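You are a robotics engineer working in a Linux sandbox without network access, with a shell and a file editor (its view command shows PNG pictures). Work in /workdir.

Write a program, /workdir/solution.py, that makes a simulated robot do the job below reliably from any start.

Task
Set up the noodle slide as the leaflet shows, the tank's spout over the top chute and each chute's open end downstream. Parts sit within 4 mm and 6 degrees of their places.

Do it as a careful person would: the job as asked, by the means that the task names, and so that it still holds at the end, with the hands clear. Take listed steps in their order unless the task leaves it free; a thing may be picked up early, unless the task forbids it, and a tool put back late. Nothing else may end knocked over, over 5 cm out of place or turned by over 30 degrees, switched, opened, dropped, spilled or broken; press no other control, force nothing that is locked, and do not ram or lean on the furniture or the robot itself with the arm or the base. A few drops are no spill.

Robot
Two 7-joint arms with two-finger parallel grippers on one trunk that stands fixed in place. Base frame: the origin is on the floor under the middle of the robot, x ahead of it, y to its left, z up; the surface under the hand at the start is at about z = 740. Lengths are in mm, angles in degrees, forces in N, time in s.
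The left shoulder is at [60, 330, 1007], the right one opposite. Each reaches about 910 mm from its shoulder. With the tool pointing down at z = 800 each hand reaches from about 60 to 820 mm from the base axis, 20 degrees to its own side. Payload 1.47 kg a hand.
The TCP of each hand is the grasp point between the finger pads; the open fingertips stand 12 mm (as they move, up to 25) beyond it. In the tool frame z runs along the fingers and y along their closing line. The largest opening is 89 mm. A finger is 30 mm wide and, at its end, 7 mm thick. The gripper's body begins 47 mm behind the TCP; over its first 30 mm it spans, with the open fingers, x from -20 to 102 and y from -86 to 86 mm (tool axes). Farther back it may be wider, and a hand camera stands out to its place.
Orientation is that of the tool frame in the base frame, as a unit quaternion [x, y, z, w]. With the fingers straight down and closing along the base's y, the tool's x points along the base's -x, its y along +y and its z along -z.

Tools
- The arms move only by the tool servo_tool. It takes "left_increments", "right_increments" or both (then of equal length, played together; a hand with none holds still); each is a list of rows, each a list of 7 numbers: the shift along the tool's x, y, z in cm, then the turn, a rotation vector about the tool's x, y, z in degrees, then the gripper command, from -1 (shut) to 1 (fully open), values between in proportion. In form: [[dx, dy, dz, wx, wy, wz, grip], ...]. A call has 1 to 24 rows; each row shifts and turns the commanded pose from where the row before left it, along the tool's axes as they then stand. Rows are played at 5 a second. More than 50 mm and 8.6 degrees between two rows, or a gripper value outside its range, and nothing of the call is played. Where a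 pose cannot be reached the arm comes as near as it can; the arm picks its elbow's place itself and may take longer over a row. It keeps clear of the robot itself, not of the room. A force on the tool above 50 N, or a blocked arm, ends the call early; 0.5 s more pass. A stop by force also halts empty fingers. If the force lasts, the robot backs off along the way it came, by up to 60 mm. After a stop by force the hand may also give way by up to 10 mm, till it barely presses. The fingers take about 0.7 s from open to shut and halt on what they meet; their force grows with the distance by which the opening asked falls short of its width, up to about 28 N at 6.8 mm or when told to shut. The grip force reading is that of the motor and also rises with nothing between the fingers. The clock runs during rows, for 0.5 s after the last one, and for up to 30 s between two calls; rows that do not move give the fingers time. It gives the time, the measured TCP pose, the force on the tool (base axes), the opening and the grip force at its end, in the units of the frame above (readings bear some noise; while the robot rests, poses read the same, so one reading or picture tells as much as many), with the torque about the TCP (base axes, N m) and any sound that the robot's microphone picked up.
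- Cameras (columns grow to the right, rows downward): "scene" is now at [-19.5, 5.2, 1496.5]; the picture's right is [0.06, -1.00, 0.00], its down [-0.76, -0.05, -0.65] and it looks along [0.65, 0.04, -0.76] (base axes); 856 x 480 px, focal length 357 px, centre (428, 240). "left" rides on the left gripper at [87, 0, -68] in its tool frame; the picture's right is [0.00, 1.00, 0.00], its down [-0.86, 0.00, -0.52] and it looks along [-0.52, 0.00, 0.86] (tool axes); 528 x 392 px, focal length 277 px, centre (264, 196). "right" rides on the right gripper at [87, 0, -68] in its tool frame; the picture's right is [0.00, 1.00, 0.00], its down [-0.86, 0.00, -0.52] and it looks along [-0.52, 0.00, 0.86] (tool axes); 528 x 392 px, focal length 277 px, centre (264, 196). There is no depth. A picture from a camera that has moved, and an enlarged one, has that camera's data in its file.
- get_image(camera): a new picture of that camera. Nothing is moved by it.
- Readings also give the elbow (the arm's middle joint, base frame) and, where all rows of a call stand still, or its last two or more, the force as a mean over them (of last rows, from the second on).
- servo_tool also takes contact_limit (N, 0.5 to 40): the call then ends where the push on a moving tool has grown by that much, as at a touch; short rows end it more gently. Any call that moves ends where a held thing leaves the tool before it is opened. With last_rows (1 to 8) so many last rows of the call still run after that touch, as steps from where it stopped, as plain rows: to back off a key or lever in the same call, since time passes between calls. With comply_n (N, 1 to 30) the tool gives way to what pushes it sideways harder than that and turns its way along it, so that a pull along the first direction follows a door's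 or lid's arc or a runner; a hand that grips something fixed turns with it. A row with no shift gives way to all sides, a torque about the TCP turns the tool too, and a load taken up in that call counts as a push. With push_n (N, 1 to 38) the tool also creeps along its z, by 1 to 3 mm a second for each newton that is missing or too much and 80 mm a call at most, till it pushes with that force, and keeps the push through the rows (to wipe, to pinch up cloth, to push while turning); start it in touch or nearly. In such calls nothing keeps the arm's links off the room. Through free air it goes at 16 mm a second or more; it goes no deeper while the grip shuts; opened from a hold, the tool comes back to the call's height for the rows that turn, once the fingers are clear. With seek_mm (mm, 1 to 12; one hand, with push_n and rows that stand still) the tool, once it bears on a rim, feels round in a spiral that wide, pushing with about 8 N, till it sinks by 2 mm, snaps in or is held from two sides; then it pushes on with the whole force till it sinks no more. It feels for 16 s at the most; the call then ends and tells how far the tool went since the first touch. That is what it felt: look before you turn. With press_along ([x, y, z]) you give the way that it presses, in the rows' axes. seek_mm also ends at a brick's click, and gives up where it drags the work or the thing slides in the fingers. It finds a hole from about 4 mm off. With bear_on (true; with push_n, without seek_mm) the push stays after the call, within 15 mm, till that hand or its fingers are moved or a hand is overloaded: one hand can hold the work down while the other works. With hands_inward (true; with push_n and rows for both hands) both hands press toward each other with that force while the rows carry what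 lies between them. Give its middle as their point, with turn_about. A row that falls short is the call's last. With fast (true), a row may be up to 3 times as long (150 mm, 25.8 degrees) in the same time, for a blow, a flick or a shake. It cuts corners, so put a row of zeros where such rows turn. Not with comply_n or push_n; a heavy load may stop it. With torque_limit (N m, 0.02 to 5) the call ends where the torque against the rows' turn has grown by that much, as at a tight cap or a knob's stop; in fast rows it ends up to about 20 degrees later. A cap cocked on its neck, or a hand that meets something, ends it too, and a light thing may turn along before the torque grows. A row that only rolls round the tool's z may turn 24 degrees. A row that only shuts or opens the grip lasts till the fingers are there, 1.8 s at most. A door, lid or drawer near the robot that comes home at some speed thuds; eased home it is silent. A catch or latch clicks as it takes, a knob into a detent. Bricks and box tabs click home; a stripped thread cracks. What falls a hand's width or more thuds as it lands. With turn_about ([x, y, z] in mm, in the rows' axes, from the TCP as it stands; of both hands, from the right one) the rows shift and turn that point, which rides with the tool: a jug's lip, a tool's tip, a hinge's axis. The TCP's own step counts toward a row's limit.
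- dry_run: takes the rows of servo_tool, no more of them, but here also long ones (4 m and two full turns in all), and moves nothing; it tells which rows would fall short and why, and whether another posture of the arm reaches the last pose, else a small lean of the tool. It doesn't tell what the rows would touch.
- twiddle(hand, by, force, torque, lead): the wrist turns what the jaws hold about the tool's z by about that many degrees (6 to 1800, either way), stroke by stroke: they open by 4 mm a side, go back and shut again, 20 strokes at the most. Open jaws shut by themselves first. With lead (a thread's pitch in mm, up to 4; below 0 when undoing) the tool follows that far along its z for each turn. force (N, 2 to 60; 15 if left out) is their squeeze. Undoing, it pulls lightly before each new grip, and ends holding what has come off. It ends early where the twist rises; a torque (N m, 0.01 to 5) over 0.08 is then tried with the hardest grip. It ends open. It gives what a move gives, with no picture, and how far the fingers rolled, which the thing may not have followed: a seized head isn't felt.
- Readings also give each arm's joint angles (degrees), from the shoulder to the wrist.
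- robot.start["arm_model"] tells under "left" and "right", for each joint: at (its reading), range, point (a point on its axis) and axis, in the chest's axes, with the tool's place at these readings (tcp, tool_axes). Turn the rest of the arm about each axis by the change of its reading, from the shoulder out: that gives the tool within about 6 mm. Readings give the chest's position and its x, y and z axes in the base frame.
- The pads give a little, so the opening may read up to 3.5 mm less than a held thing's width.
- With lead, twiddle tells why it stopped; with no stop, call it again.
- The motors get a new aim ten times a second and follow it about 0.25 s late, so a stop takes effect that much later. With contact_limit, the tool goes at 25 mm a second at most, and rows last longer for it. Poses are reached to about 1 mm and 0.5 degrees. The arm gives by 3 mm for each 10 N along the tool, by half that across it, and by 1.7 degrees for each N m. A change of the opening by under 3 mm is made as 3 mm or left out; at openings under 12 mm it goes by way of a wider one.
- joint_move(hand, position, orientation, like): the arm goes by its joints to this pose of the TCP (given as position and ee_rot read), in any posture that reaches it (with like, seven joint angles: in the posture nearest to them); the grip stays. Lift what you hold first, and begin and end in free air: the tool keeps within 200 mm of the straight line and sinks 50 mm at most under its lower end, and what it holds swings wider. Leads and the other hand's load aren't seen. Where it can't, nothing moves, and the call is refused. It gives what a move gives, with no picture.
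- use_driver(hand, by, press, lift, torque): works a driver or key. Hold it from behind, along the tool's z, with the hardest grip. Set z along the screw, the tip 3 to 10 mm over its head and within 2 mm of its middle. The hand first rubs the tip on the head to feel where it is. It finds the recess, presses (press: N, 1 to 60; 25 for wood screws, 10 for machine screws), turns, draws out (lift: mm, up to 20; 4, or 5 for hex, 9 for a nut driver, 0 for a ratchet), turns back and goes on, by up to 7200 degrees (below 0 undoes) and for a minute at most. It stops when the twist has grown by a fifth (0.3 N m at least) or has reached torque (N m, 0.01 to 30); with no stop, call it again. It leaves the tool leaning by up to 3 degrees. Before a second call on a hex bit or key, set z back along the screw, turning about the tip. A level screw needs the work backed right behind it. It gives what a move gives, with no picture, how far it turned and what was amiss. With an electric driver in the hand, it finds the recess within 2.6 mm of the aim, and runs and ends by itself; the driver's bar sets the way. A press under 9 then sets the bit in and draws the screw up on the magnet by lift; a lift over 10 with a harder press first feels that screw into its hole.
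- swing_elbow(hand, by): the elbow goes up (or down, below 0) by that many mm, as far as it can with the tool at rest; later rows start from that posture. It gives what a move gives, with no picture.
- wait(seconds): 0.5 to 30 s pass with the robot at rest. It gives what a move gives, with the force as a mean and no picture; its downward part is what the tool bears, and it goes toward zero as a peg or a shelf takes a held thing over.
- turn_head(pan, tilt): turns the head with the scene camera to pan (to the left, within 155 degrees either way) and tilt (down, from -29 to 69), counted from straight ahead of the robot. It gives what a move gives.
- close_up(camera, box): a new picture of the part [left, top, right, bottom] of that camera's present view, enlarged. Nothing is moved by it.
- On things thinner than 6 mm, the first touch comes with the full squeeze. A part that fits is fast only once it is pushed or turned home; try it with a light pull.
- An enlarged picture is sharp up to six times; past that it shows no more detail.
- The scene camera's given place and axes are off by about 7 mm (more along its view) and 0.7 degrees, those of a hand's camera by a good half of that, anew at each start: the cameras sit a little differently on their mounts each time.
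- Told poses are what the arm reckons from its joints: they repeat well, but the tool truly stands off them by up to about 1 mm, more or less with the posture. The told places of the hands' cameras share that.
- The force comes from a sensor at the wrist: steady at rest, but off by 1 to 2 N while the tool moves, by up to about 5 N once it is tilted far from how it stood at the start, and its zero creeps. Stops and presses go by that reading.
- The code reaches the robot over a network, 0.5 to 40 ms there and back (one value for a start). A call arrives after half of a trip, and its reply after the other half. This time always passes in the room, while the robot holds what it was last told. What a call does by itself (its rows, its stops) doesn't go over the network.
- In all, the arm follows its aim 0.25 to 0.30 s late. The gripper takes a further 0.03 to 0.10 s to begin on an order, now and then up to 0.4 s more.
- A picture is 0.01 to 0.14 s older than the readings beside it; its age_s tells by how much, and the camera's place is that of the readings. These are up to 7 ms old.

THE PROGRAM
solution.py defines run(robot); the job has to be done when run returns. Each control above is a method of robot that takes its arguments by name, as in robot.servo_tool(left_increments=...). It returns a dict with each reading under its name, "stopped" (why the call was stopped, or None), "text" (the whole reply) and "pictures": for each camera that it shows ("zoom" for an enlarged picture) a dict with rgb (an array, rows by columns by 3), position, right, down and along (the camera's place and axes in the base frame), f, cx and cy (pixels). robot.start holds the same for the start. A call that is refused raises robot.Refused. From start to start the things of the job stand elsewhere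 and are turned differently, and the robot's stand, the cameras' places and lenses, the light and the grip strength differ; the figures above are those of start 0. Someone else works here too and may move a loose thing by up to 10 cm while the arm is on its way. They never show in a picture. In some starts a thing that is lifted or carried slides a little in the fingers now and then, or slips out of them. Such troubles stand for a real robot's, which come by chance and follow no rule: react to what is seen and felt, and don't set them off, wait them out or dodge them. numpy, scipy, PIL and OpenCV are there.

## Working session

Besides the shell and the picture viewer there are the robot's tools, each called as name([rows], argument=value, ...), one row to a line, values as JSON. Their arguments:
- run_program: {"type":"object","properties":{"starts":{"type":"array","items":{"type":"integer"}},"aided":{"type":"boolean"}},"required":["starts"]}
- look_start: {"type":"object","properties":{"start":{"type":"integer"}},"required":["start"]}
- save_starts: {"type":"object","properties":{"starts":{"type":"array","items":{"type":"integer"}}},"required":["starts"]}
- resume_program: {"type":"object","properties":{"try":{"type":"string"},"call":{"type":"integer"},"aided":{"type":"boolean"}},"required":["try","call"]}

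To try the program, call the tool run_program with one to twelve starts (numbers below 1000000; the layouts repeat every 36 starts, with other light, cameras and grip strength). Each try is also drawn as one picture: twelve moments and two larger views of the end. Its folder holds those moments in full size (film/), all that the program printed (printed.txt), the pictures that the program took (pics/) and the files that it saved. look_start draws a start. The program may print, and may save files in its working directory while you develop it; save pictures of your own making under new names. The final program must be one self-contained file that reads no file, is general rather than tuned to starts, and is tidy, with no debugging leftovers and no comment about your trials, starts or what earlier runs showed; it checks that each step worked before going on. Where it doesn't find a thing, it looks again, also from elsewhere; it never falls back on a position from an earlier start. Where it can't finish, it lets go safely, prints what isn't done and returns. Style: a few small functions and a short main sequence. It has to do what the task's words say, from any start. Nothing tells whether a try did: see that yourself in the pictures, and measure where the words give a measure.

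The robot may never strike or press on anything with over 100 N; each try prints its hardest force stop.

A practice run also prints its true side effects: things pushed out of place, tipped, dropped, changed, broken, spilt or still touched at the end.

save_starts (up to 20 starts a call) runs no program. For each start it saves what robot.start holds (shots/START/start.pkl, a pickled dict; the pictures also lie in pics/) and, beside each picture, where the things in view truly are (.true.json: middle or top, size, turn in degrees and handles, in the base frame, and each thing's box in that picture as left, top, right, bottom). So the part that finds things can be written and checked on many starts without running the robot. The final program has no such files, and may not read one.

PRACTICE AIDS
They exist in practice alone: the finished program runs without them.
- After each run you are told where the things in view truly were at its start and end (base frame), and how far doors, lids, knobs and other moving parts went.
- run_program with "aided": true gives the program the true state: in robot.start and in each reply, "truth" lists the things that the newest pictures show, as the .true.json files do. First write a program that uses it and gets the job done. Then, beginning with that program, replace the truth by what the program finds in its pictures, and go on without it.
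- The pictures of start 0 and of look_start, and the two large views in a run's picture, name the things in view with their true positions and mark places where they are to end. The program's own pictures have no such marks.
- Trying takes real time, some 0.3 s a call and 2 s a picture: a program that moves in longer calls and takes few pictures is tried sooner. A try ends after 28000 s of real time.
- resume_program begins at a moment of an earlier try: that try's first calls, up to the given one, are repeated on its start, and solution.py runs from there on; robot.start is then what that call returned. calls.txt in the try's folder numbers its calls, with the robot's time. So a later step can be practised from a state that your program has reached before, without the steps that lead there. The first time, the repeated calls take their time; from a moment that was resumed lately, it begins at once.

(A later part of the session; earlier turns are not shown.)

```bash
cd /workdir/dev && cat p6_job.py
```

```text
# ---------------------------------------------------------------- choosing the next move

def options(bench, thing, instead_of):
    return {arm: ways(arm, thing, bench.others(instead_of), bench.failures) for arm in bench.arms.values()}


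def free_spots(bench, thing, near, lean=np.eye(4), turn=90):
    """Poses on the table, among the other things, where the thing could be set down; the nearest first."""
    hull, room = cv2.convexHull(np.float32(bench.ground)), Room(bench.others(thing))
    points = [p for p in grid(300, 600, 40, (550, 0, TABLE)) if cv2.pointPolygonTest(hull, p[:2].tolist(), True) > 0]
    poses = (frame(p, yaw) @ lean for p in sorted(points, key=lambda p: norm(p[:2] - near[:2]))
             for yaw in range(0, thing.kind.period or 1, turn))
    for pose in poses:
        plan = apply(pose, thinned(thing.kind.skin, 150)) * (1, 1, 0)
        if min(room.distance(plan + (0, 0, TABLE + z), table=False).min() for z in (10, 60)) > 30:
            yield pose


def detours(bench, thing, takes, leaves):
    """Moves to spots on the table from where the thing can go on; a fallen post may first be laid down handily."""
    for pose in islice(free_spots(bench, thing, (400, 0)), 0, 48, 3):
        between = options(bench, Thing(thing.kind, pose), thing)
        move = join(thing, takes, between, pose, 0)
        move.cost += join(thing, between, leaves, pose, 0).cost + 30
        yield move
    if thing.kind in POSTS.values() and tilt(thing.pose) > 30:
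        for pose in islice(free_spots(bench, thing, (400, 0), lying(thing.kind, 90)), 0, 24, 3):
            move = join(thing, takes, options(bench, Thing(thing.kind, pose), thing), pose, 0)
            move.cost += 300
            yield move


def rightings(bench, thing):
    """Moves that roll a toppled part till it will fall upright or, on the way to that, into another resting pose."""
    def rolled(roll):
        spots = [pose for way in (-1, 1)
                 for pose in free_spots(bench, thing, (450, 0), lying(thing.kind, roll=way * roll), 30)]
        return [(pose, options(bench, Thing(thing.kind, pose), thing)) for pose in spots[::len(spots) // 300 + 1]]

    steepest, halfway = (55, 140) if thing.kind is TOPPLED_LID else (25, 90)
    takes, ends = options(bench, thing, thing), rolled(steepest)
    yield from (join(thing, takes, leaves, pose, 0) for pose, leaves in ends)
    for pose, between in rolled(halfway):
        move = join(thing, takes, between, pose, 0)
        move.cost += min((join(thing, between, leaves, end, 0).cost for end, leaves in ends), default=np.inf) + 30
        yield move


def astray(thing):
    return tilt(thing.pose) > 10 or thing.pose[2, 3] > TABLE + 15


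def choose(bench, step):
    """The best move for a step: straight to a place or, if no arm can do that well, to a spot on the way."""
    moves = [move for kind in TOPPLED for thing in bench.all(kind) for move in rightings(bench, thing)]
    if any(np.isfinite(move.cost) for move in moves):
        return min(moves, key=lambda move: move.cost)
    placed = [bench.occupant(place) for place in PLACES]
    open_places = [place for place in step if not bench.occupant(place)]
    takes = {thing: options(bench, thing, thing) for kind in {place.kind for place in open_places}
             for thing in bench.all(kind) if thing not in placed}
    plans = []
    for (number, place), thing in product(enumerate(open_places), takes):
        if thing.kind is place.kind:
            leaves = options(bench, Thing(place.kind, bench.seat(place)), thing)
            leaves = {arm: (poses, costs + 100 * blind(place.kind)) for arm, (poses, costs) in leaves.items()}
            move = join(thing, takes[thing], leaves, bench.seat(place), place.sink)
            move.cost += 6 * number
            plans.append((move, leaves))
    if not plans:
        raise Trouble(f"no {open_places[0].kind.name} is to be found")
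    plans.sort(key=lambda plan: plan[0].cost - 100 * astray(plan[0].thing))
    best = plans[0][0]
    for thing, leaves in [(move.thing, leaves) for move, leaves in plans if min(move.cost, best.cost) > 65][:2]:
        best = min([best, *detours(bench, thing, takes[thing], leaves)], key=lambda move: move.cost)
    if not np.isfinite(best.cost):
        raise Trouble(f"no hand can bring the {best.thing.kind.name} to its place")
    return best


# ---------------------------------------------------------------- moving a part

SHADE = 0.35  # how much light may be left under the hand


def follow_thing(bench, arm, thing, freedom, least):
    """Fits a resting thing anew in the hand's picture, where it must show with the least likeness."""
    seen = track([arm.look(SHADE)], thing, bench.others(thing), resting(thing, freedom))
    doubts = sum(norm(thing.middle - failed[:3, 3]) < 130 for failed in bench.failures)
    if seen.in_sight >= 12 and seen.likeness < least / (1 + doubts):
        bench.things.remove(thing)
        raise Trouble(f"the {thing.kind.name} is not where it was")
    shift, turn = misplacement(seen, thing.pose)
    if shift > 3 * freedom or turn > 45:
        bench.things.remove(thing)
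        raise Trouble(f"the {thing.kind.name} has moved")
    if seen.likeness > 0.3:
        thing.pose = seen.pose


def take(bench, move):
    """Takes the thing and lifts it clear."""
    arm, thing, grip = bench.use(move.arm), move.thing, GRIPS[move.thing.kind]
    hold, opening = inv(thing.pose) @ move.take, opening_at(arm, move.take, thing, bench.others(thing))
    arm.open_to(opening)
    arm.travel(raised(move.take, HOVER), Room(bench.things))
    follow_thing(bench, arm, thing, 6, 0.33)
    arm.move([raised(thing.pose @ hold, 48), thing.pose @ hold], step=10, contact_limit=6)
    follow_thing(bench, arm, thing, 2, 0.15)
    if abs((inv(arm.pose) @ thing.pose @ hold)[1, 3]) > 1:
        arm.move([thing.pose @ hold] * 2, step=5)
    arm.open_to(0)
    if abs(arm.opening - grip.width) > 4.5:
        arm.open_to(opening)
        raise Trouble(f"the fingers did not close on the {thing.kind.name}")
    arm.load, arm.held = thing, inv(arm.pose) @ thing.pose
    arm.move([raised(arm.pose, 32)], step=10)


def both_views(bench, arm, thing):
    """Pictures of the thing by the hand's camera and by the head's."""
    return [arm.look(SHADE), bench.close_up(thing.middle, 1400 if thing.kind.radius > 70 else 1800)]


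def fit_load(views, thing, hand, others, anchors):
    """The held thing fitted to the pictures; it may have slid down, or swung or rolled between the pads."""
    by_rim, chute = thing.kind in (PAIL, STRAINER), thing.kind in CHUTES
    axes = frame(hand[:3, 3] - thing.pose[:3, 3]) @ thing.pose if chute else hand

    def fit(freedom, slide=0, swing=0, roll=0):
        start = Thing(thing.kind, raised(axes, -slide) @ frame(pitch=swing, roll=roll) @ inv(axes) @ thing.pose)
        return (refit if slide or roll else track)(views, start, others, freedom, (6, 4, 3, 2, 1.2), axes, anchors)

    play = 4 if by_rim else 2 if chute else 0.4
    tight = (1.5, 1.5, 2, play, 2, 1.5) if by_rim else (2, 0.7, 2, play, 1.5, 0.6)
    seen = fit(tight)
    for other in [fit(tight, slide=6), *(fit(tight, roll=roll) for roll in (-10, 10) if chute)]:
        seen = other if other.beats(seen, 0.04) else seen
    for slide, swing in product((3, 13, 24), (0, 7, -7, 15, -15, 25, -25, 38, -38)):
        if seen.likeness > 0.5:
            break
        other = fit((3, 2, 3, play, 4, 2) if by_rim else (3, 0.8, 3, play, 4, 1), slide, swing)
        seen = other if other.likeness > 0.4 and other.beats(seen, 0.1) else seen
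    return seen


def measure_load(bench, arm):
    """Finds how the thing now sits in the fingers, and where the hand is over the board."""
    thing, arm.error = arm.load, np.eye(4)
    thing.pose = arm.pose @ arm.held
    views = both_views(bench, arm, thing)
    if not arm.holding:
        raise Trouble(f"the {thing.kind.name} slipped out")
    seen = fit_load(views, thing, arm.pose, bench.others(thing), bench.anchors(thing))
    if seen.likeness < 0.12:
        raise Trouble(f"the {thing.kind.name} is not seen in the hand")
    arm.error = seen.shift
    thing.pose, arm.held = seen.pose, inv(arm.pose) @ seen.pose


def carry(bench, arm, goal, height):
    """Brings the load to that height over its goal; returns the goal, turned as suits the hand if it is round."""
    thing, others = arm.load, bench.others(arm.load)
    (pose,), (cost,) = ways(arm, Thing(thing.kind, goal), others, held=arm.held)
    if not np.isfinite(cost):
        raise Trouble(f"the {thing.kind.name} cannot be set down as it is held")
    arm.travel(raised(pose, height), Room(others), apply(arm.held, thing.kind.skin), 20)
    return pose @ arm.held


def line_up(bench, arm, goal, height):
    """Holds the load straight over its goal, as the pictures show it."""
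    for _ in range(5):
        measure_load(bench, arm)
        shift, turn = misplacement(arm.load, raised(goal, height))
        if shift > 15 or turn > 10:
            goal = carry(bench, arm, goal, height)
            continue
        arm.settle(raised(goal, height))
        if shift < 2 and turn < 1.5:
            break
    return goal


def seat(bench, arm, goal, sink):
    """Lowers the load till it rests at its goal; where it catches on a rim, lifts it and aims a little aside."""
    thing, goal = arm.load, carry(bench, arm, goal, sink + 12)
    for attempt in range(8):
        goal = line_up(bench, arm, goal, sink + 6)
        aim = frame(apply(frame(yaw=137 * attempt), (0.45 * max(attempt - 1, 0), 0, 0))) @ goal @ inv(arm.held)
        arm.follow([raised(aim, sink + 4), raised(aim, -4)], step=2.2, contact_limit=5)
        if not arm.holding:
            raise Trouble(f"the {thing.kind.name} slipped out")
        height = (arm.pose @ arm.held - goal)[2, 3]
        if height < (0.4 * sink or 12):
            thing.pose = goal
            return
        arm.move([raised(arm.pose, sink + 6 - height)], step=10)
    raise Trouble(f"the {thing.kind.name} does not go into its seat")


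def let_go(bench, arm):
    arm.open_to(opening_at(arm, arm.pose, arm.load, bench.others(arm.load)))
    if arm.load.kind in TOPPLED:
        arm.follow([arm.pose @ frame((0, 0, -35))], step=5, contact_limit=6)
    arm.load, arm.error = None, np.eye(4)
    arm.rise()


def transfer(bench, move):
    arm, thing = move.arm, move.thing
    take(bench, move)
    measure_load(bench, arm)
    seat(bench, arm, move.goal, move.sink)
    let_go(bench, arm)
    if thing.kind in TOPPLED:
        bench.things.remove(thing)
        bench.survey()
    else:
        confirm(bench, arm, thing)


def confirm(bench, arm, thing):
    """Looks whether the thing stays where the hand has left it."""
    freedom = (2, 2, 2, 2, 2, 2 * bool(thing.kind.period))
    views = both_views(bench, arm, thing)
    seen = track(views, thing, bench.others(thing), freedom, (5, 3, 2, 1.2), anchors=bench.anchors(thing))
    if seen.likeness < 0.3:
        bench.things.remove(thing)
        raise Trouble(f"the {thing.kind.name} did not stay")
    thing.pose = seen.pose


def set_aside(bench, arm):
    """Stands the load on a free spot of the table."""
    thing = arm.load
    if arm.awkward:
        arm.unfold()
    for pose in islice(free_spots(bench, thing, thing.middle, turn=45), 240):
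        if ways(arm, Thing(thing.kind, pose), bench.others(thing), held=arm.held)[1][0] < 60:
            return seat(bench, arm, pose, 0)
    raise Trouble(f"there is no spot for the {thing.kind.name}")


def free_hand(bench, arm):
    """Sets down whatever the hand still holds, and draws the hand up."""
    arm.follow([arm.pose])
    if not arm.load:
        return arm.rise()
    if arm.holding:
        with suppress(Trouble, bench.robot.Refused):
            set_aside(bench, arm)
            return let_go(bench, arm)
    if arm.holding:
        arm.follow([raised(arm.pose, TABLE - arm.pose[2, 3])], step=5, contact_limit=4)
    bench.things.remove(arm.load)
    return let_go(bench, arm)


# ---------------------------------------------------------------- the job

def next_step(bench):
    return next((step for step in STEPS if not all(map(bench.occupant, step))), None)


def build(bench):
    """Makes move after move in the leaflet's order, looking the table over after a mishap and at the end."""
    bench.survey()
    fruitless, most = 0, 0
    while next_step(bench) and fruitless < 8:
        move = None
        try:
            move = choose(bench, next_step(bench))
            transfer(bench, move)
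            if not next_step(bench):
                bench.survey()
        except (Trouble, bench.robot.Refused) as trouble:
            print(trouble)
            if move:
                bench.failures.append(move.take)
                free_hand(bench, move.arm)
            else:
                fruitless += 3
            bench.survey([move.arm.look()] if move else [])
        placed = len(list(filter(bench.occupant, PLACES)))
        fruitless, most = 0 if placed > most else fruitless + 1, max(most, placed)


def run(robot):
    bench = Bench(robot)
    try:
        bench.get_ready()
        build(bench)
    except (Trouble, robot.Refused) as trouble:
        print(trouble)
    bench.park()
    undone = [place.kind.name for place in PLACES if not bench.occupant(place)]
    print("Not in place: " + ", ".join(undone) if undone else "The noodle slide is set up.")
```

```bash
cd /workdir/dev && cat p5_bench.py p3_arm.py
```

```text
# ---------------------------------------------------------------- knowing the table

FIXTURES = [BOARD, LEAFLET, RACK, TIN]
SEARCH_ORDER = [*FIXTURES, *CHUTES, PAIL, STRAINER, CUP, *list(POSTS.values())[::-1], TANK, LID]
LOOKOUTS = [("right", 750, -280), ("right", 680, -500), ("left", 720, 480), ("right", 470, -380), ("left", 450, 520),
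            ("left", 750, 100), ("right", 400, 0)]


def overlaps(thing, others):
    return np.mean(Room(others).distance(apply(thing.pose, thing.kind.spots[:, :3]), table=False) < 2) > 0.4


def resting(thing, shift):
    """The freedom of a thing that rests and may be off sideways by about that much."""
    if tilt(thing.pose) > 4:
        return shift, shift, 2, 2, 2, shift / 2
    return shift, shift, 0.5, 0, 0, shift / 2 * bool(thing.kind.period)


def lying(kind, pitch=0, roll=0, spin=0):
    """The pose of a leaning part that touches the level z = 0, with its middle over the origin."""
    lean = frame(pitch=pitch, roll=roll) @ frame((0, 0, -kind.height / 2), spin)
    return raised(lean, -apply(lean, kind.skin)[:, 2].min())


def tumbles(kind):
    """The ways in which a dropped part may stand, lean or lie on a level; each with all its turns about the upright."""
    if kind is TOPPLED_LID:
        leans, step = product([0], (140, 180), [0]), 15
    elif kind in TOPPLED_CHUTES:
        leans, step = product([0], (85, 115, 148, 180, -148, -115, -85), [0]), 5
    elif kind in CHUTES:
        leans, step = product((0, -10, 10), (0, -20, 20), [0]), 5
    elif kind in POSTS.values():
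        leans, step = product((0, 15, 40, 60, 72, 82, 90, 98, 108, 120), [0], [0]), 6
    else:
        leans, step = product((0, 10, 24, 88), [0], range(0, kind.period or 1, 45)), 15
    for pitch, roll, spin in leans:
        lean = lying(kind, pitch, roll, spin)
        yield [frame(yaw=yaw) @ lean for yaw in range(0, 360 if pitch or kind.period else 1, step)]


def misplacement(thing, pose):
    """How far, in mm and in degrees, the thing is from that pose."""
    axes = (2, 0) if thing.kind.period else (2,)
    return (norm(thing.middle - Thing(thing.kind, pose).middle),
            max(angle_between(thing.pose[:3, axis], pose[:3, axis]) for axis in axes))


def fit_hand_cameras(views, start):
    """The board, fitted from this pose on together with the error of each hand's camera."""
    def place(x, match):
        own = x[6:15] if match.view.camera.name == "left" else x[15:24]
        return start @ nudge(x[:6]), frame(own[6:]) @ match.view.told @ nudge(own[:6])

    matches = matches_for(views, Thing(BOARD, start), [])
    freedom = (15, 15, 0, 0, 0, 2, *(4, 4, 4, 0.4, 0.4, 0.4, 0.7, 0.7, 0.7) * 2)
    x = solve(matches, place, freedom, (25, 16, 10, 6, 3, 2, 1.2))
    board = Thing(BOARD, start @ nudge(x[:6]), np.mean([m.fits.mean() for m in matches]))
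    return board, {"left": nudge(x[6:12]), "right": nudge(x[15:21])}


class Bench:
    """The robot, and what it knows of the things on the table."""

    def __init__(self, robot):
        self.robot, self.things, self.failures = robot, [], []
        self.arms = {side: Arm(robot, side) for side in ("left", "right")}
        self.camera = Camera("scene", (0.7, 0.7, 0.5, 0, 0, 0.1))
        self.camera.balance(robot.start["pictures"]["scene"])
        self.overview = None
        self.ground = []  # points where things have stood, so there is table between them

    def all(self, kind):
        return [thing for thing in self.things if thing.kind is kind]

    def others(self, thing):
        return [other for other in self.things if other is not thing]

    @property
    def board(self):
        return self.all(BOARD)[0]

    def missing(self, kind):
        known = sum(kind in (thing.kind, thing.kind.upright) for thing in self.things)
        return max(sum(place.kind is kind for place in PLACES), 1) - known

    def occupant(self, place):
        """The part that sits in this place, if any."""
        for thing, board in product(self.all(place.kind), self.all(BOARD)):
            shift, turn = misplacement(thing, board.pose @ place.pose)
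            if shift < 3.3 and turn < 4:
                return thing
        return None

    def seat(self, place):
        """The place's pose, following the parts that it rests on."""
        pose = self.board.pose @ place.pose
        for support in filter(self.occupant, place.on):
            top = (0, 0, support.kind.height)
            off = apply(self.occupant(support).pose, top) - apply(self.board.pose @ support.pose, top)
            pose = frame(off * (1, 1, 0) / len(place.on)) @ pose
        return pose

    def anchors(self, thing):
        """The board and the posts in it, by which a picture of this thing can be set right."""
        posts = [self.occupant(place) for place in PLACES if place.kind in POSTS.values()]
        near = [post for post in posts if post and post is not thing and norm(post.middle - thing.middle) < 160]
        return [self.board, *near]

    def close_up(self, point, zoom=1000):
        """A part of the scene camera's view, with zoom as its focal length."""
        half = self.overview.size / 2 * self.overview.focal / zoom
        centre = np.clip(self.overview.project(np.array(point, float)), half, self.overview.size - half)
        reply = self.robot.close_up(camera="scene", box=np.r_[centre - half, centre + half].astype(int).tolist())
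        return View(reply["pictures"]["zoom"], self.camera, np.vstack([arm.shadow() for arm in self.arms.values()]))

    def tiles(self):
        return [self.close_up((x, y, z)) for (x, z), y in product(((430, TABLE), (780, 840)), (-390, 60, 510))]

    def park(self):
        for arm in self.arms.values():
            arm.park(Room(self.things))

    def lookouts(self):
        """Pictures by the hands' cameras, one place after another."""
        for side, x, y in LOOKOUTS:
            arm = self.use(self.arms[side])
            pose = arm.facing(np.array((x, y, TABLE)), pitch=25) @ frame((130, 0, -290))
            with suppress(Trouble):
                yield arm.look_from(pose, Room(self.things))

    def use(self, arm):
        """Gets the other arm out of the way, and this one out of an awkward posture."""
        for other in self.arms.values():
            if other is not arm or arm.awkward:
                other.park(Room(self.things))
        return arm

    def find_board(self):
        """The board as the head's camera shows it."""
        loose, turns = (20, 20, 10, 1, 1, 5), [frame(yaw=yaw) for yaw in range(0, 360, 4)]
        for view in chain([self.overview], self.lookouts()):
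            for pose in guesses(view, BOARD, turns, grid(300, 500, 8, (600, 60, TABLE)), 4):
                seen = refit([view], Thing(BOARD, pose), [], loose)
                seen = refit([self.close_up(seen.middle, 1300)], seen, [], loose)
                if seen.support > 0.65:
                    return seen
        raise Trouble("the board is not to be found")

    def calibrate_hands(self):
        """Learns where the board is and how the hands' cameras sit on their mounts by turning each over it."""
        board, room = self.board, Room(self.things)
        views = [self.use(arm).look_from(arm.facing(board.middle + (-20, 30 * arm.sign, 0), yaw * arm.sign), room)
                 for arm in self.arms.values() for yaw in (110, 0, -110)]
        trials = (fit_hand_cameras(views, frame(shift) @ board.pose) for shift in grid(45, 45, 15))
        best = max(trials, key=lambda trial: trial[0].support)[0]
        seen, errors = fit_hand_cameras(views, best.pose)
        if seen.support < 0.6:
            raise Trouble("the hands' cameras do not show the board where the head's camera does")
        board.pose = seen.pose
        for side, arm in self.arms.items():
            arm.camera.error = errors[side]

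    def get_ready(self):
        """Clears the view, finds the board and sets the three cameras right by it."""
        for arm in self.arms.values():
            arm.unfold()
        self.robot.turn_head(pan=0, tilt=50)
        self.overview = View(self.robot.get_image(camera="scene")["pictures"]["scene"], self.camera)
        seen = self.find_board()
        self.things = [Thing(BOARD, frame((*seen.pose[:2, 3], TABLE), heading(seen.pose[:3, 0])))]
        self.search(LEAFLET, [self.overview], [self.overview])
        self.calibrate_hands()
        self.camera.error = inv(self.overview.told) @ self.board.pose @ inv(seen.pose) @ self.overview.told
        self.things = [self.board]

    def footholds(self, step):
        """Free points all over the table; on the board and in the rack where they lie over those."""
        points = grid(420, 760, step, (650, 60, TABLE))
        for thing in self.things:
            near = np.flatnonzero(abs(points[:, :2] - thing.pose[:2, 3]).max(1) < thing.kind.radius)
            inside = near[Room([thing]).distance(points[near] * (1, 1, 0) + (0, 0, TABLE + 22), table=False) < 4]
            if thing.kind in (BOARD, RACK):
                points[inside, 2] += BOARD_TOP if thing.kind is BOARD else 6
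            else:
                points = np.delete(points, inside, axis=0)
        return points

    def standing(self, kind, views):
        """Guesses for a thing that stands upright."""
        turns = [frame(yaw=yaw) for yaw in range(0, kind.period or 1, 6)]
        step, gap = (4, 3) if kind.radius < 50 else (6, 5)
        footholds, count = self.footholds(step), 8 if kind.period else 5
        for view in views:
            for pose in guesses(view, kind, turns, footholds, count, self.things, gap):
                if kind in CHUTES:
                    fine = [frame(yaw=heading(pose[:3, 0]) + yaw + flip)
                            for yaw in range(-6, 7, 2) for flip in (0, 180)]
                    yield from guesses(view, kind, fine, np.float32(apply(pose, grid(45, 7.5, 2.5))), 2, gap=2.5)
                else:
                    yield pose

    def fallen(self, kind, views):
        """Guesses for a part that has come down on the table, the board or the rack."""
        tops = [apply(thing.pose, grid(*thing.kind.solids[0].half[:2], 5, (0, 0, thing.kind.height)))
                for thing in self.all(BOARD) + self.all(RACK)]
        levels = np.float32(np.vstack([grid(330, 720, 5, (560, 60, TABLE)), *tops]))
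        views = [view.without(self.all(LEAFLET)) for view in views]
        poses = [pose for view, turns in product(views, tumbles(kind))
                 for pose in guesses(view, kind, turns, levels, 3, self.things, 3)]

        def agreement(pose):
            return sum(rough_scores(view, kind, frame(-pose[:3, 3]) @ pose, pose[None, :3, 3], 3)[0] for view in views)

        poses = {pose.round(1).tobytes(): pose for pose in poses if not overlaps(Thing(kind, pose), self.things)}
        return sorted(poses.values(), key=agreement)[-20:]

    def search(self, kind, views, fresh, fallen=False):
        """Looks for missing things of this kind in the fresh pictures, and judges them by all."""
        freedom = (8, 8, 6, 6, 6, 6) if fallen else (8, 8, 0.3, 0, 0, 5 * bool(kind.period))
        reaches = (12, 8, 4, 2, 1.2) if fallen else (8, 4, 2, 1.2)
        least = 0.33 if fallen or kind in FIXTURES else 0.7 if kind in CHUTES else 0.45
        models = [kind, *(model for model in TOPPLED if fallen and model.upright is kind)]
        alike = [*CHUTES, *TOPPLED_CHUTES] if kind in CHUTES else [kind]
        while self.missing(kind):
            known = [thing for thing in self.things if thing.kind in alike]
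            dimmed = {view: view.without(known) if known else view for view in views}
            hunches = [Thing(model, pose) for model in models
                       for pose in (self.fallen if fallen else self.standing)(model, [dimmed[view] for view in fresh])]
            hunches += [Thing(kind, board.pose @ place.pose) for board, place in product(self.all(BOARD), PLACES)
                        if place.kind is kind]
            found = [refit(list(dimmed.values()), thing, self.things, freedom, reaches)
                     for thing in hunches if not overlaps(thing, self.things)]
            best = max((thing for thing in found if not overlaps(thing, self.things)),
                       key=lambda t: t.certainty, default=None)
            if best is None or best.certainty < least:
                return
            self.things.append(best)

    def check(self, views):
        """Forgets the things that are no longer where they were; one that bears another is judged by that."""
        places = {self.occupant(place): place for place in PLACES}
        for thing in sorted(self.things, key=lambda thing: -thing.pose[2, 3]):
            if any(places.get(thing) in place.on for part, place in places.items() if part in self.things):
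                continue
            seen = track(views, thing, self.others(thing), resting(thing, 4), (5, 3, 2, 1.2))
            if seen.in_sight >= 40 and seen.likeness < 0.25:
                self.things.remove(thing)
            elif seen.certainty > 0.5 and norm(seen.middle - thing.middle) > 3.5:
                thing.pose = seen.pose

    def survey(self, views=()):
        """Brings the knowledge of the table up to date, looking from further places while a part is missing."""
        self.park()
        tiles = self.tiles()
        views = [*tiles, *views]
        self.check(tiles)
        for fresh in chain([views[:]], ([view] for view in self.lookouts())):
            views += [view for view in fresh if view not in views]
            for kind in filter(self.missing, SEARCH_ORDER):
                self.search(kind, views, fresh)
            if not any(self.missing(kind) for kind in SEARCH_ORDER if kind is not TIN):
                break
        for kind in SEARCH_ORDER[len(FIXTURES):]:
            self.search(kind, views, views, fallen=True)
        if not self.all(BOARD):
            raise Trouble("the board is not to be found")
        self.ground += [thing.pose[:2, 3] for thing in self.things]


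# ---------------------------------------------------------------- the arms

UPPER_ARM, FOREARM, WRIST_BACK, WRIST_ASIDE, WIDEST = 297.7, 351.2, 247.0, 76.0, 89.0
HOVER = 70.0
REST_ANGLES = [-64, -15, 0, 102, 0, 93, 0]


class Trouble(Exception):
    """A step did not go as planned."""


def tool(at, yaw=0, pitch=0, roll=0):
    """Fingers down and the camera toward yaw; pitch swings the fingers toward the camera's side."""
    return frame(at, yaw, -pitch, 180 + roll)


def fingertip(opening):
    """How far the fingers reach beyond the TCP."""
    return np.sqrt(55 ** 2 - (opening / 2 - 9) ** 2) - 29.9


def hand_balls(opening, tip):
    """Spheres (x, y, z, radius) that make up the hand, in the tool's frame."""
    finger = [(x, 3.5, -3.5, 3.5) for x in (-12.5, -6, 0, 6, 12.5)]
    finger += [(x, 6.5, z, 6.5) for x, z in product((-9.5, 0, 9.5), (-14, -24, -34))]
    finger += [(x, y, z, 12) for x in (-6, 6) for y, z in ((12, -46), (20, -60), (29, -74))]
    finger = np.add(finger, (0, opening / 2, tip, 0))
    body = [(0, y, -67, 20) for y in (-32, -16, 0, 16, 32)] + [(0, y, z, 38) for y in (-14, 14) for z in (-100, -130)]
    body += [(0, 0, z, 48) for z in (-170, -205, -240)] + [(-43, y, z, 18) for y in (-6, 6) for z in (-93, -106)]
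    body += [(90, 0, -78, 26), (68, 0, -115, 20), (48, 0, -148, 22)]
    return np.vstack([finger, finger * (1, -1, 1, 1), body])


class Arm:
    def __init__(self, robot, side):
        self.robot, self.side, self.reply = robot, side, robot.start
        self.sign = 1 if side == "left" else -1
        self.shoulder = np.array([60.0, 330 * self.sign, 1007])
        self.rest = tool((230, 680 * self.sign, 1150), 64 * self.sign)
        self.camera = Camera(side, (1.5, 1.5, 1, 0.2, 0.2, 0.2))
        self.camera.balance(robot.start["pictures"][side])
        self.error = np.eye(4)  # from where the arm tells it is to where it is
        self.grip = 1.0
        self.load, self.held = None, None  # the thing it has taken, and that thing's pose in the tool's frame

    def reading(self, name):
        return np.array(self.reply[f"{self.side}_{name}"])

    @property
    def pose(self):
        told = frame(self.reading("position"))
        told[:3, :3] = Rotation.from_quat(self.reading("ee_rot")).as_matrix()
        return self.error @ told

    @property
    def opening(self):
        return float(self.reading("gripper_width"))

    @property
    def holding(self):
        return self.grip == -1 and self.opening > 3

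    @property
    def awkward(self):
        """Whether the elbow has swung far round or the wrist has flipped."""
        angles = self.reading("joint angles")
        return abs(angles[2]) > 80 or angles[5] < 0

    def wrist(self, poses):
        """Where the wrist stands from the shoulder, and the hand's twist from its middle position."""
        x, z = poses[..., :3, 0], poses[..., :3, 2]
        back = poses[..., :3, 3] - WRIST_BACK * z - self.shoulder
        out = unit(back * (1, 1, 0))
        aside = unit(out - z * (out * z).sum(-1, keepdims=True))
        twist = np.arctan2((np.cross(aside, x) * z).sum(-1), (aside * x).sum(-1))
        return back - WRIST_ASIDE * aside, np.degrees(twist)

    def elbow(self, wrist):
        """Where the raised elbow stands from the shoulder."""
        span = np.clip(norm(wrist, axis=-1, keepdims=True), 60, 648)
        along = (span ** 2 + UPPER_ARM ** 2 - FOREARM ** 2) / (2 * span)
        way = unit(wrist)
        return way * along + unit((0, 0, 1) - way * way[..., 2:]) * np.sqrt(UPPER_ARM ** 2 - along ** 2)

    def strain(self, poses):
        """How awkward each pose is; endless if it is out of reach."""
        wrist, twist = self.wrist(poses)
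        span, out = norm(wrist, axis=-1), unit(wrist * (1, 1, 0))
        across = -self.sign * np.degrees(np.arctan2(wrist[..., 1], wrist[..., 0]))
        sideways = abs(np.cross(out, poses[..., :3, 2])[..., 2])
        bend = np.degrees(np.arccos((unit(wrist - self.elbow(wrist)) * poses[..., :3, 2]).sum(-1)))
        cost = (0.05 * abs(twist) + 0.4 * np.maximum(abs(twist) - 100, 0) + 1.5 * np.maximum(22 - bend, 0)
                + 15 * sideways + 0.5 * np.maximum(across - 40, 0)
                + 0.3 * np.maximum(span - 600, 0) + 9 * np.maximum(span - 634, 0) + 0.3 * np.maximum(200 - span, 0))
        reached = (span < 642) & (span > 140) & (wrist[..., 0] > 0) & (abs(twist) < 140) & (across < 65)
        return np.where(reached, cost, np.inf)

    def balls(self, poses, opening, tip=None):
        """The spheres of the hand and the forearm at each pose."""
        hand = hand_balls(opening, fingertip(opening) if tip is None else tip)
        wrist = self.wrist(poses)[0][:, None]
        forearm = self.shoulder + wrist + (self.elbow(wrist) - wrist) * np.linspace(0, 1, 6)[:, None]
        centres = np.concatenate([apply_all(poses, hand[:, :3]), forearm], axis=1)
        return np.dstack([centres, np.tile(np.r_[hand[:, 3], [58] * 6], (len(poses), 1))])

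    def shadow(self):
        """The spheres of the whole arm as it stands."""
        joints = [(*self.shoulder + self.wrist(self.pose)[0], 58), (*self.reading("elbow"), 85), (*self.shoulder, 85)]
        return np.vstack([self.balls(self.pose[None], self.opening)[0],
                          *(np.linspace(a, b, 7) for a, b in pairwise(joints))])

    def clearance(self, poses, room, opening, tip=None):
        balls = self.balls(poses, opening, tip)
        return (room.distance(balls[..., :3]).reshape(balls.shape[:2]) - balls[..., 3]).min(1)

    def polar(self, pose):
        """Bearing, distance and height from the shoulder, then yaw from that bearing, pitch and roll."""
        x, y, z = pose[:3, 3] - self.shoulder
        yaw, pitch, roll = Rotation.from_matrix(pose[:3, :3]).as_euler("ZYX", degrees=True)
        return np.array([heading((x, y)), np.hypot(x, y), z, wrap(yaw - heading((x, y))), -pitch, wrap(roll - 180)])

    def within_reach(self, pose):
        """The pose, drawn in or pushed out as far as the arm needs."""
        out = unit((pose[:3, 3] - self.shoulder) * (1, 1, 0))
        for _ in range(4):
            span = norm(self.wrist(pose)[0])
            pose = frame(out * (np.clip(span, 140, 643) - span)) @ pose
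        return pose

    def sweep(self, start, end):
        """Poses that swing round the shoulder from start to end."""
        a, b = self.polar(start), self.polar(end)
        change = abs(b - a)
        steps = max(norm(change[:3] * (max(a[1], b[1]) / 57, 1, 1)) / 40,
                    norm([b[0] + b[3] - a[0] - a[3], *change[4:]]) / 7.5)
        path = []
        for bearing, distance, height, yaw, pitch, roll in np.linspace(a, b, 2 + int(steps))[1:]:
            at = self.shoulder + apply(frame(yaw=bearing), (distance, 0, height))
            path.append(self.within_reach(tool(at, bearing + yaw, pitch, roll)))
        return path

    def route(self, end, room, load=None, margin=35):
        """The lowest way up, across and down that keeps clear; load is points in the tool's frame."""
        start = self.pose
        for height in np.arange(max(start[2, 3], end[2, 3]), 1300, 20):
            corners = [start, raised(start, height - start[2, 3]), raised(end, height - end[2, 3]), end]
            legs = [self.sweep(a, b) for a, b in pairwise(corners)]
            across = np.array([legs[0][-1], *legs[1]])
            gap = self.clearance(across, room, self.opening).min()
            if load is not None:
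                gap = min(gap, room.distance(apply_all(across, load)).min())
            if gap > margin:
                return legs
        raise Trouble("there is no free way")

    def follow(self, path, step=48.0, **options):
        """Goes straight from pose to pose; tells whether nothing stopped it."""
        rows = []
        for a, b in pairwise([self.pose, *path]):
            change = as_six(inv(a) @ b)
            count = 1 + int(max(norm(change[:3]) / step, norm(change[3:]) / 8.4))
            for here, there in pairwise(nudge(change * i / count) for i in range(count + 1)):
                rows.append([*(as_six(inv(here) @ there) / (10, 10, 10, 1, 1, 1)).tolist(), self.grip])
        for i in range(0, len(rows), 24):
            self.reply = self.robot.servo_tool(**{f"{self.side}_increments": rows[i:i + 24]}, **options)
            if self.reply["stopped"]:
                return False
        return True

    def move(self, path, **options):
        if not self.follow(path, **options):
            raise Trouble(self.reply["stopped"])
        if norm(self.pose[:3, 3] - path[-1][:3, 3]) > 8:
            raise Trouble(f"the {self.side} arm fell short")

    def travel(self, end, room, load=None, margin=35):
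        for leg in self.route(end, room, load, margin):
            if norm(as_six(inv(self.pose) @ leg[-1])) > 2:
                self.move(leg)

    def settle(self, pose):
        """Brings the load to that pose, taking out what error is left after a move."""
        for _ in range(4):
            if norm(as_six(inv(self.pose @ self.held) @ pose) * (1, 1, 0.3, 1, 1, 1)) < 0.5:
                break
            self.move([pose @ inv(self.held)] * 2, step=12)

    def open_to(self, opening):
        self.grip = float(np.clip(2 * opening / WIDEST - 1, -1, 1))
        self.follow([self.pose])

    def rise(self):
        self.follow([self.within_reach(raised(self.pose, height)) for height in (8, 18, 30, 45, HOVER)])

    def unfold(self):
        """Goes from any posture to the rest, with the elbow up and every joint near its middle."""
        if self.pose[2, 3] < 1140:
            self.follow([raised(self.pose, 1180 - self.pose[2, 3])])
        self.reply = self.robot.joint_move(hand=self.side, position=self.rest[:3, 3].tolist(),
                                           orientation=Rotation.from_matrix(self.rest[:3, :3]).as_quat().tolist(),
                                           like=REST_ANGLES)

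    def park(self, room):
        with suppress(Trouble):
            self.travel(self.rest, room)
        if abs(self.reading("joint angles") - REST_ANGLES).max() > 25 or norm(self.pose[:3, 3] - self.rest[:3, 3]) > 8:
            with suppress(self.robot.Refused):
                self.unfold()

    def look(self, light=1.0):
        self.reply = self.robot.wait(seconds=0.5)
        picture = self.robot.get_image(camera=self.side)["pictures"][self.side]
        view = View(picture, self.camera, self.balls(self.pose[None], self.opening)[0])
        view.shift, view.light = self.error, light
        return view

    def look_from(self, pose, room):
        """Takes a picture from this pose, raised to well above all things."""
        pose = self.within_reach(raised(pose, max(1040 - pose[2, 3], 0)))
        while self.clearance(pose[None], room, self.opening)[0] < 40:
            pose = self.within_reach(raised(pose, 20))
        self.travel(pose, room)
        return self.look()

    def facing(self, point, yaw=0, pitch=0):
        """A tool pose at the point; yaw counts from the way there."""
        return tool(point, heading(point - self.shoulder) + yaw, pitch)
```

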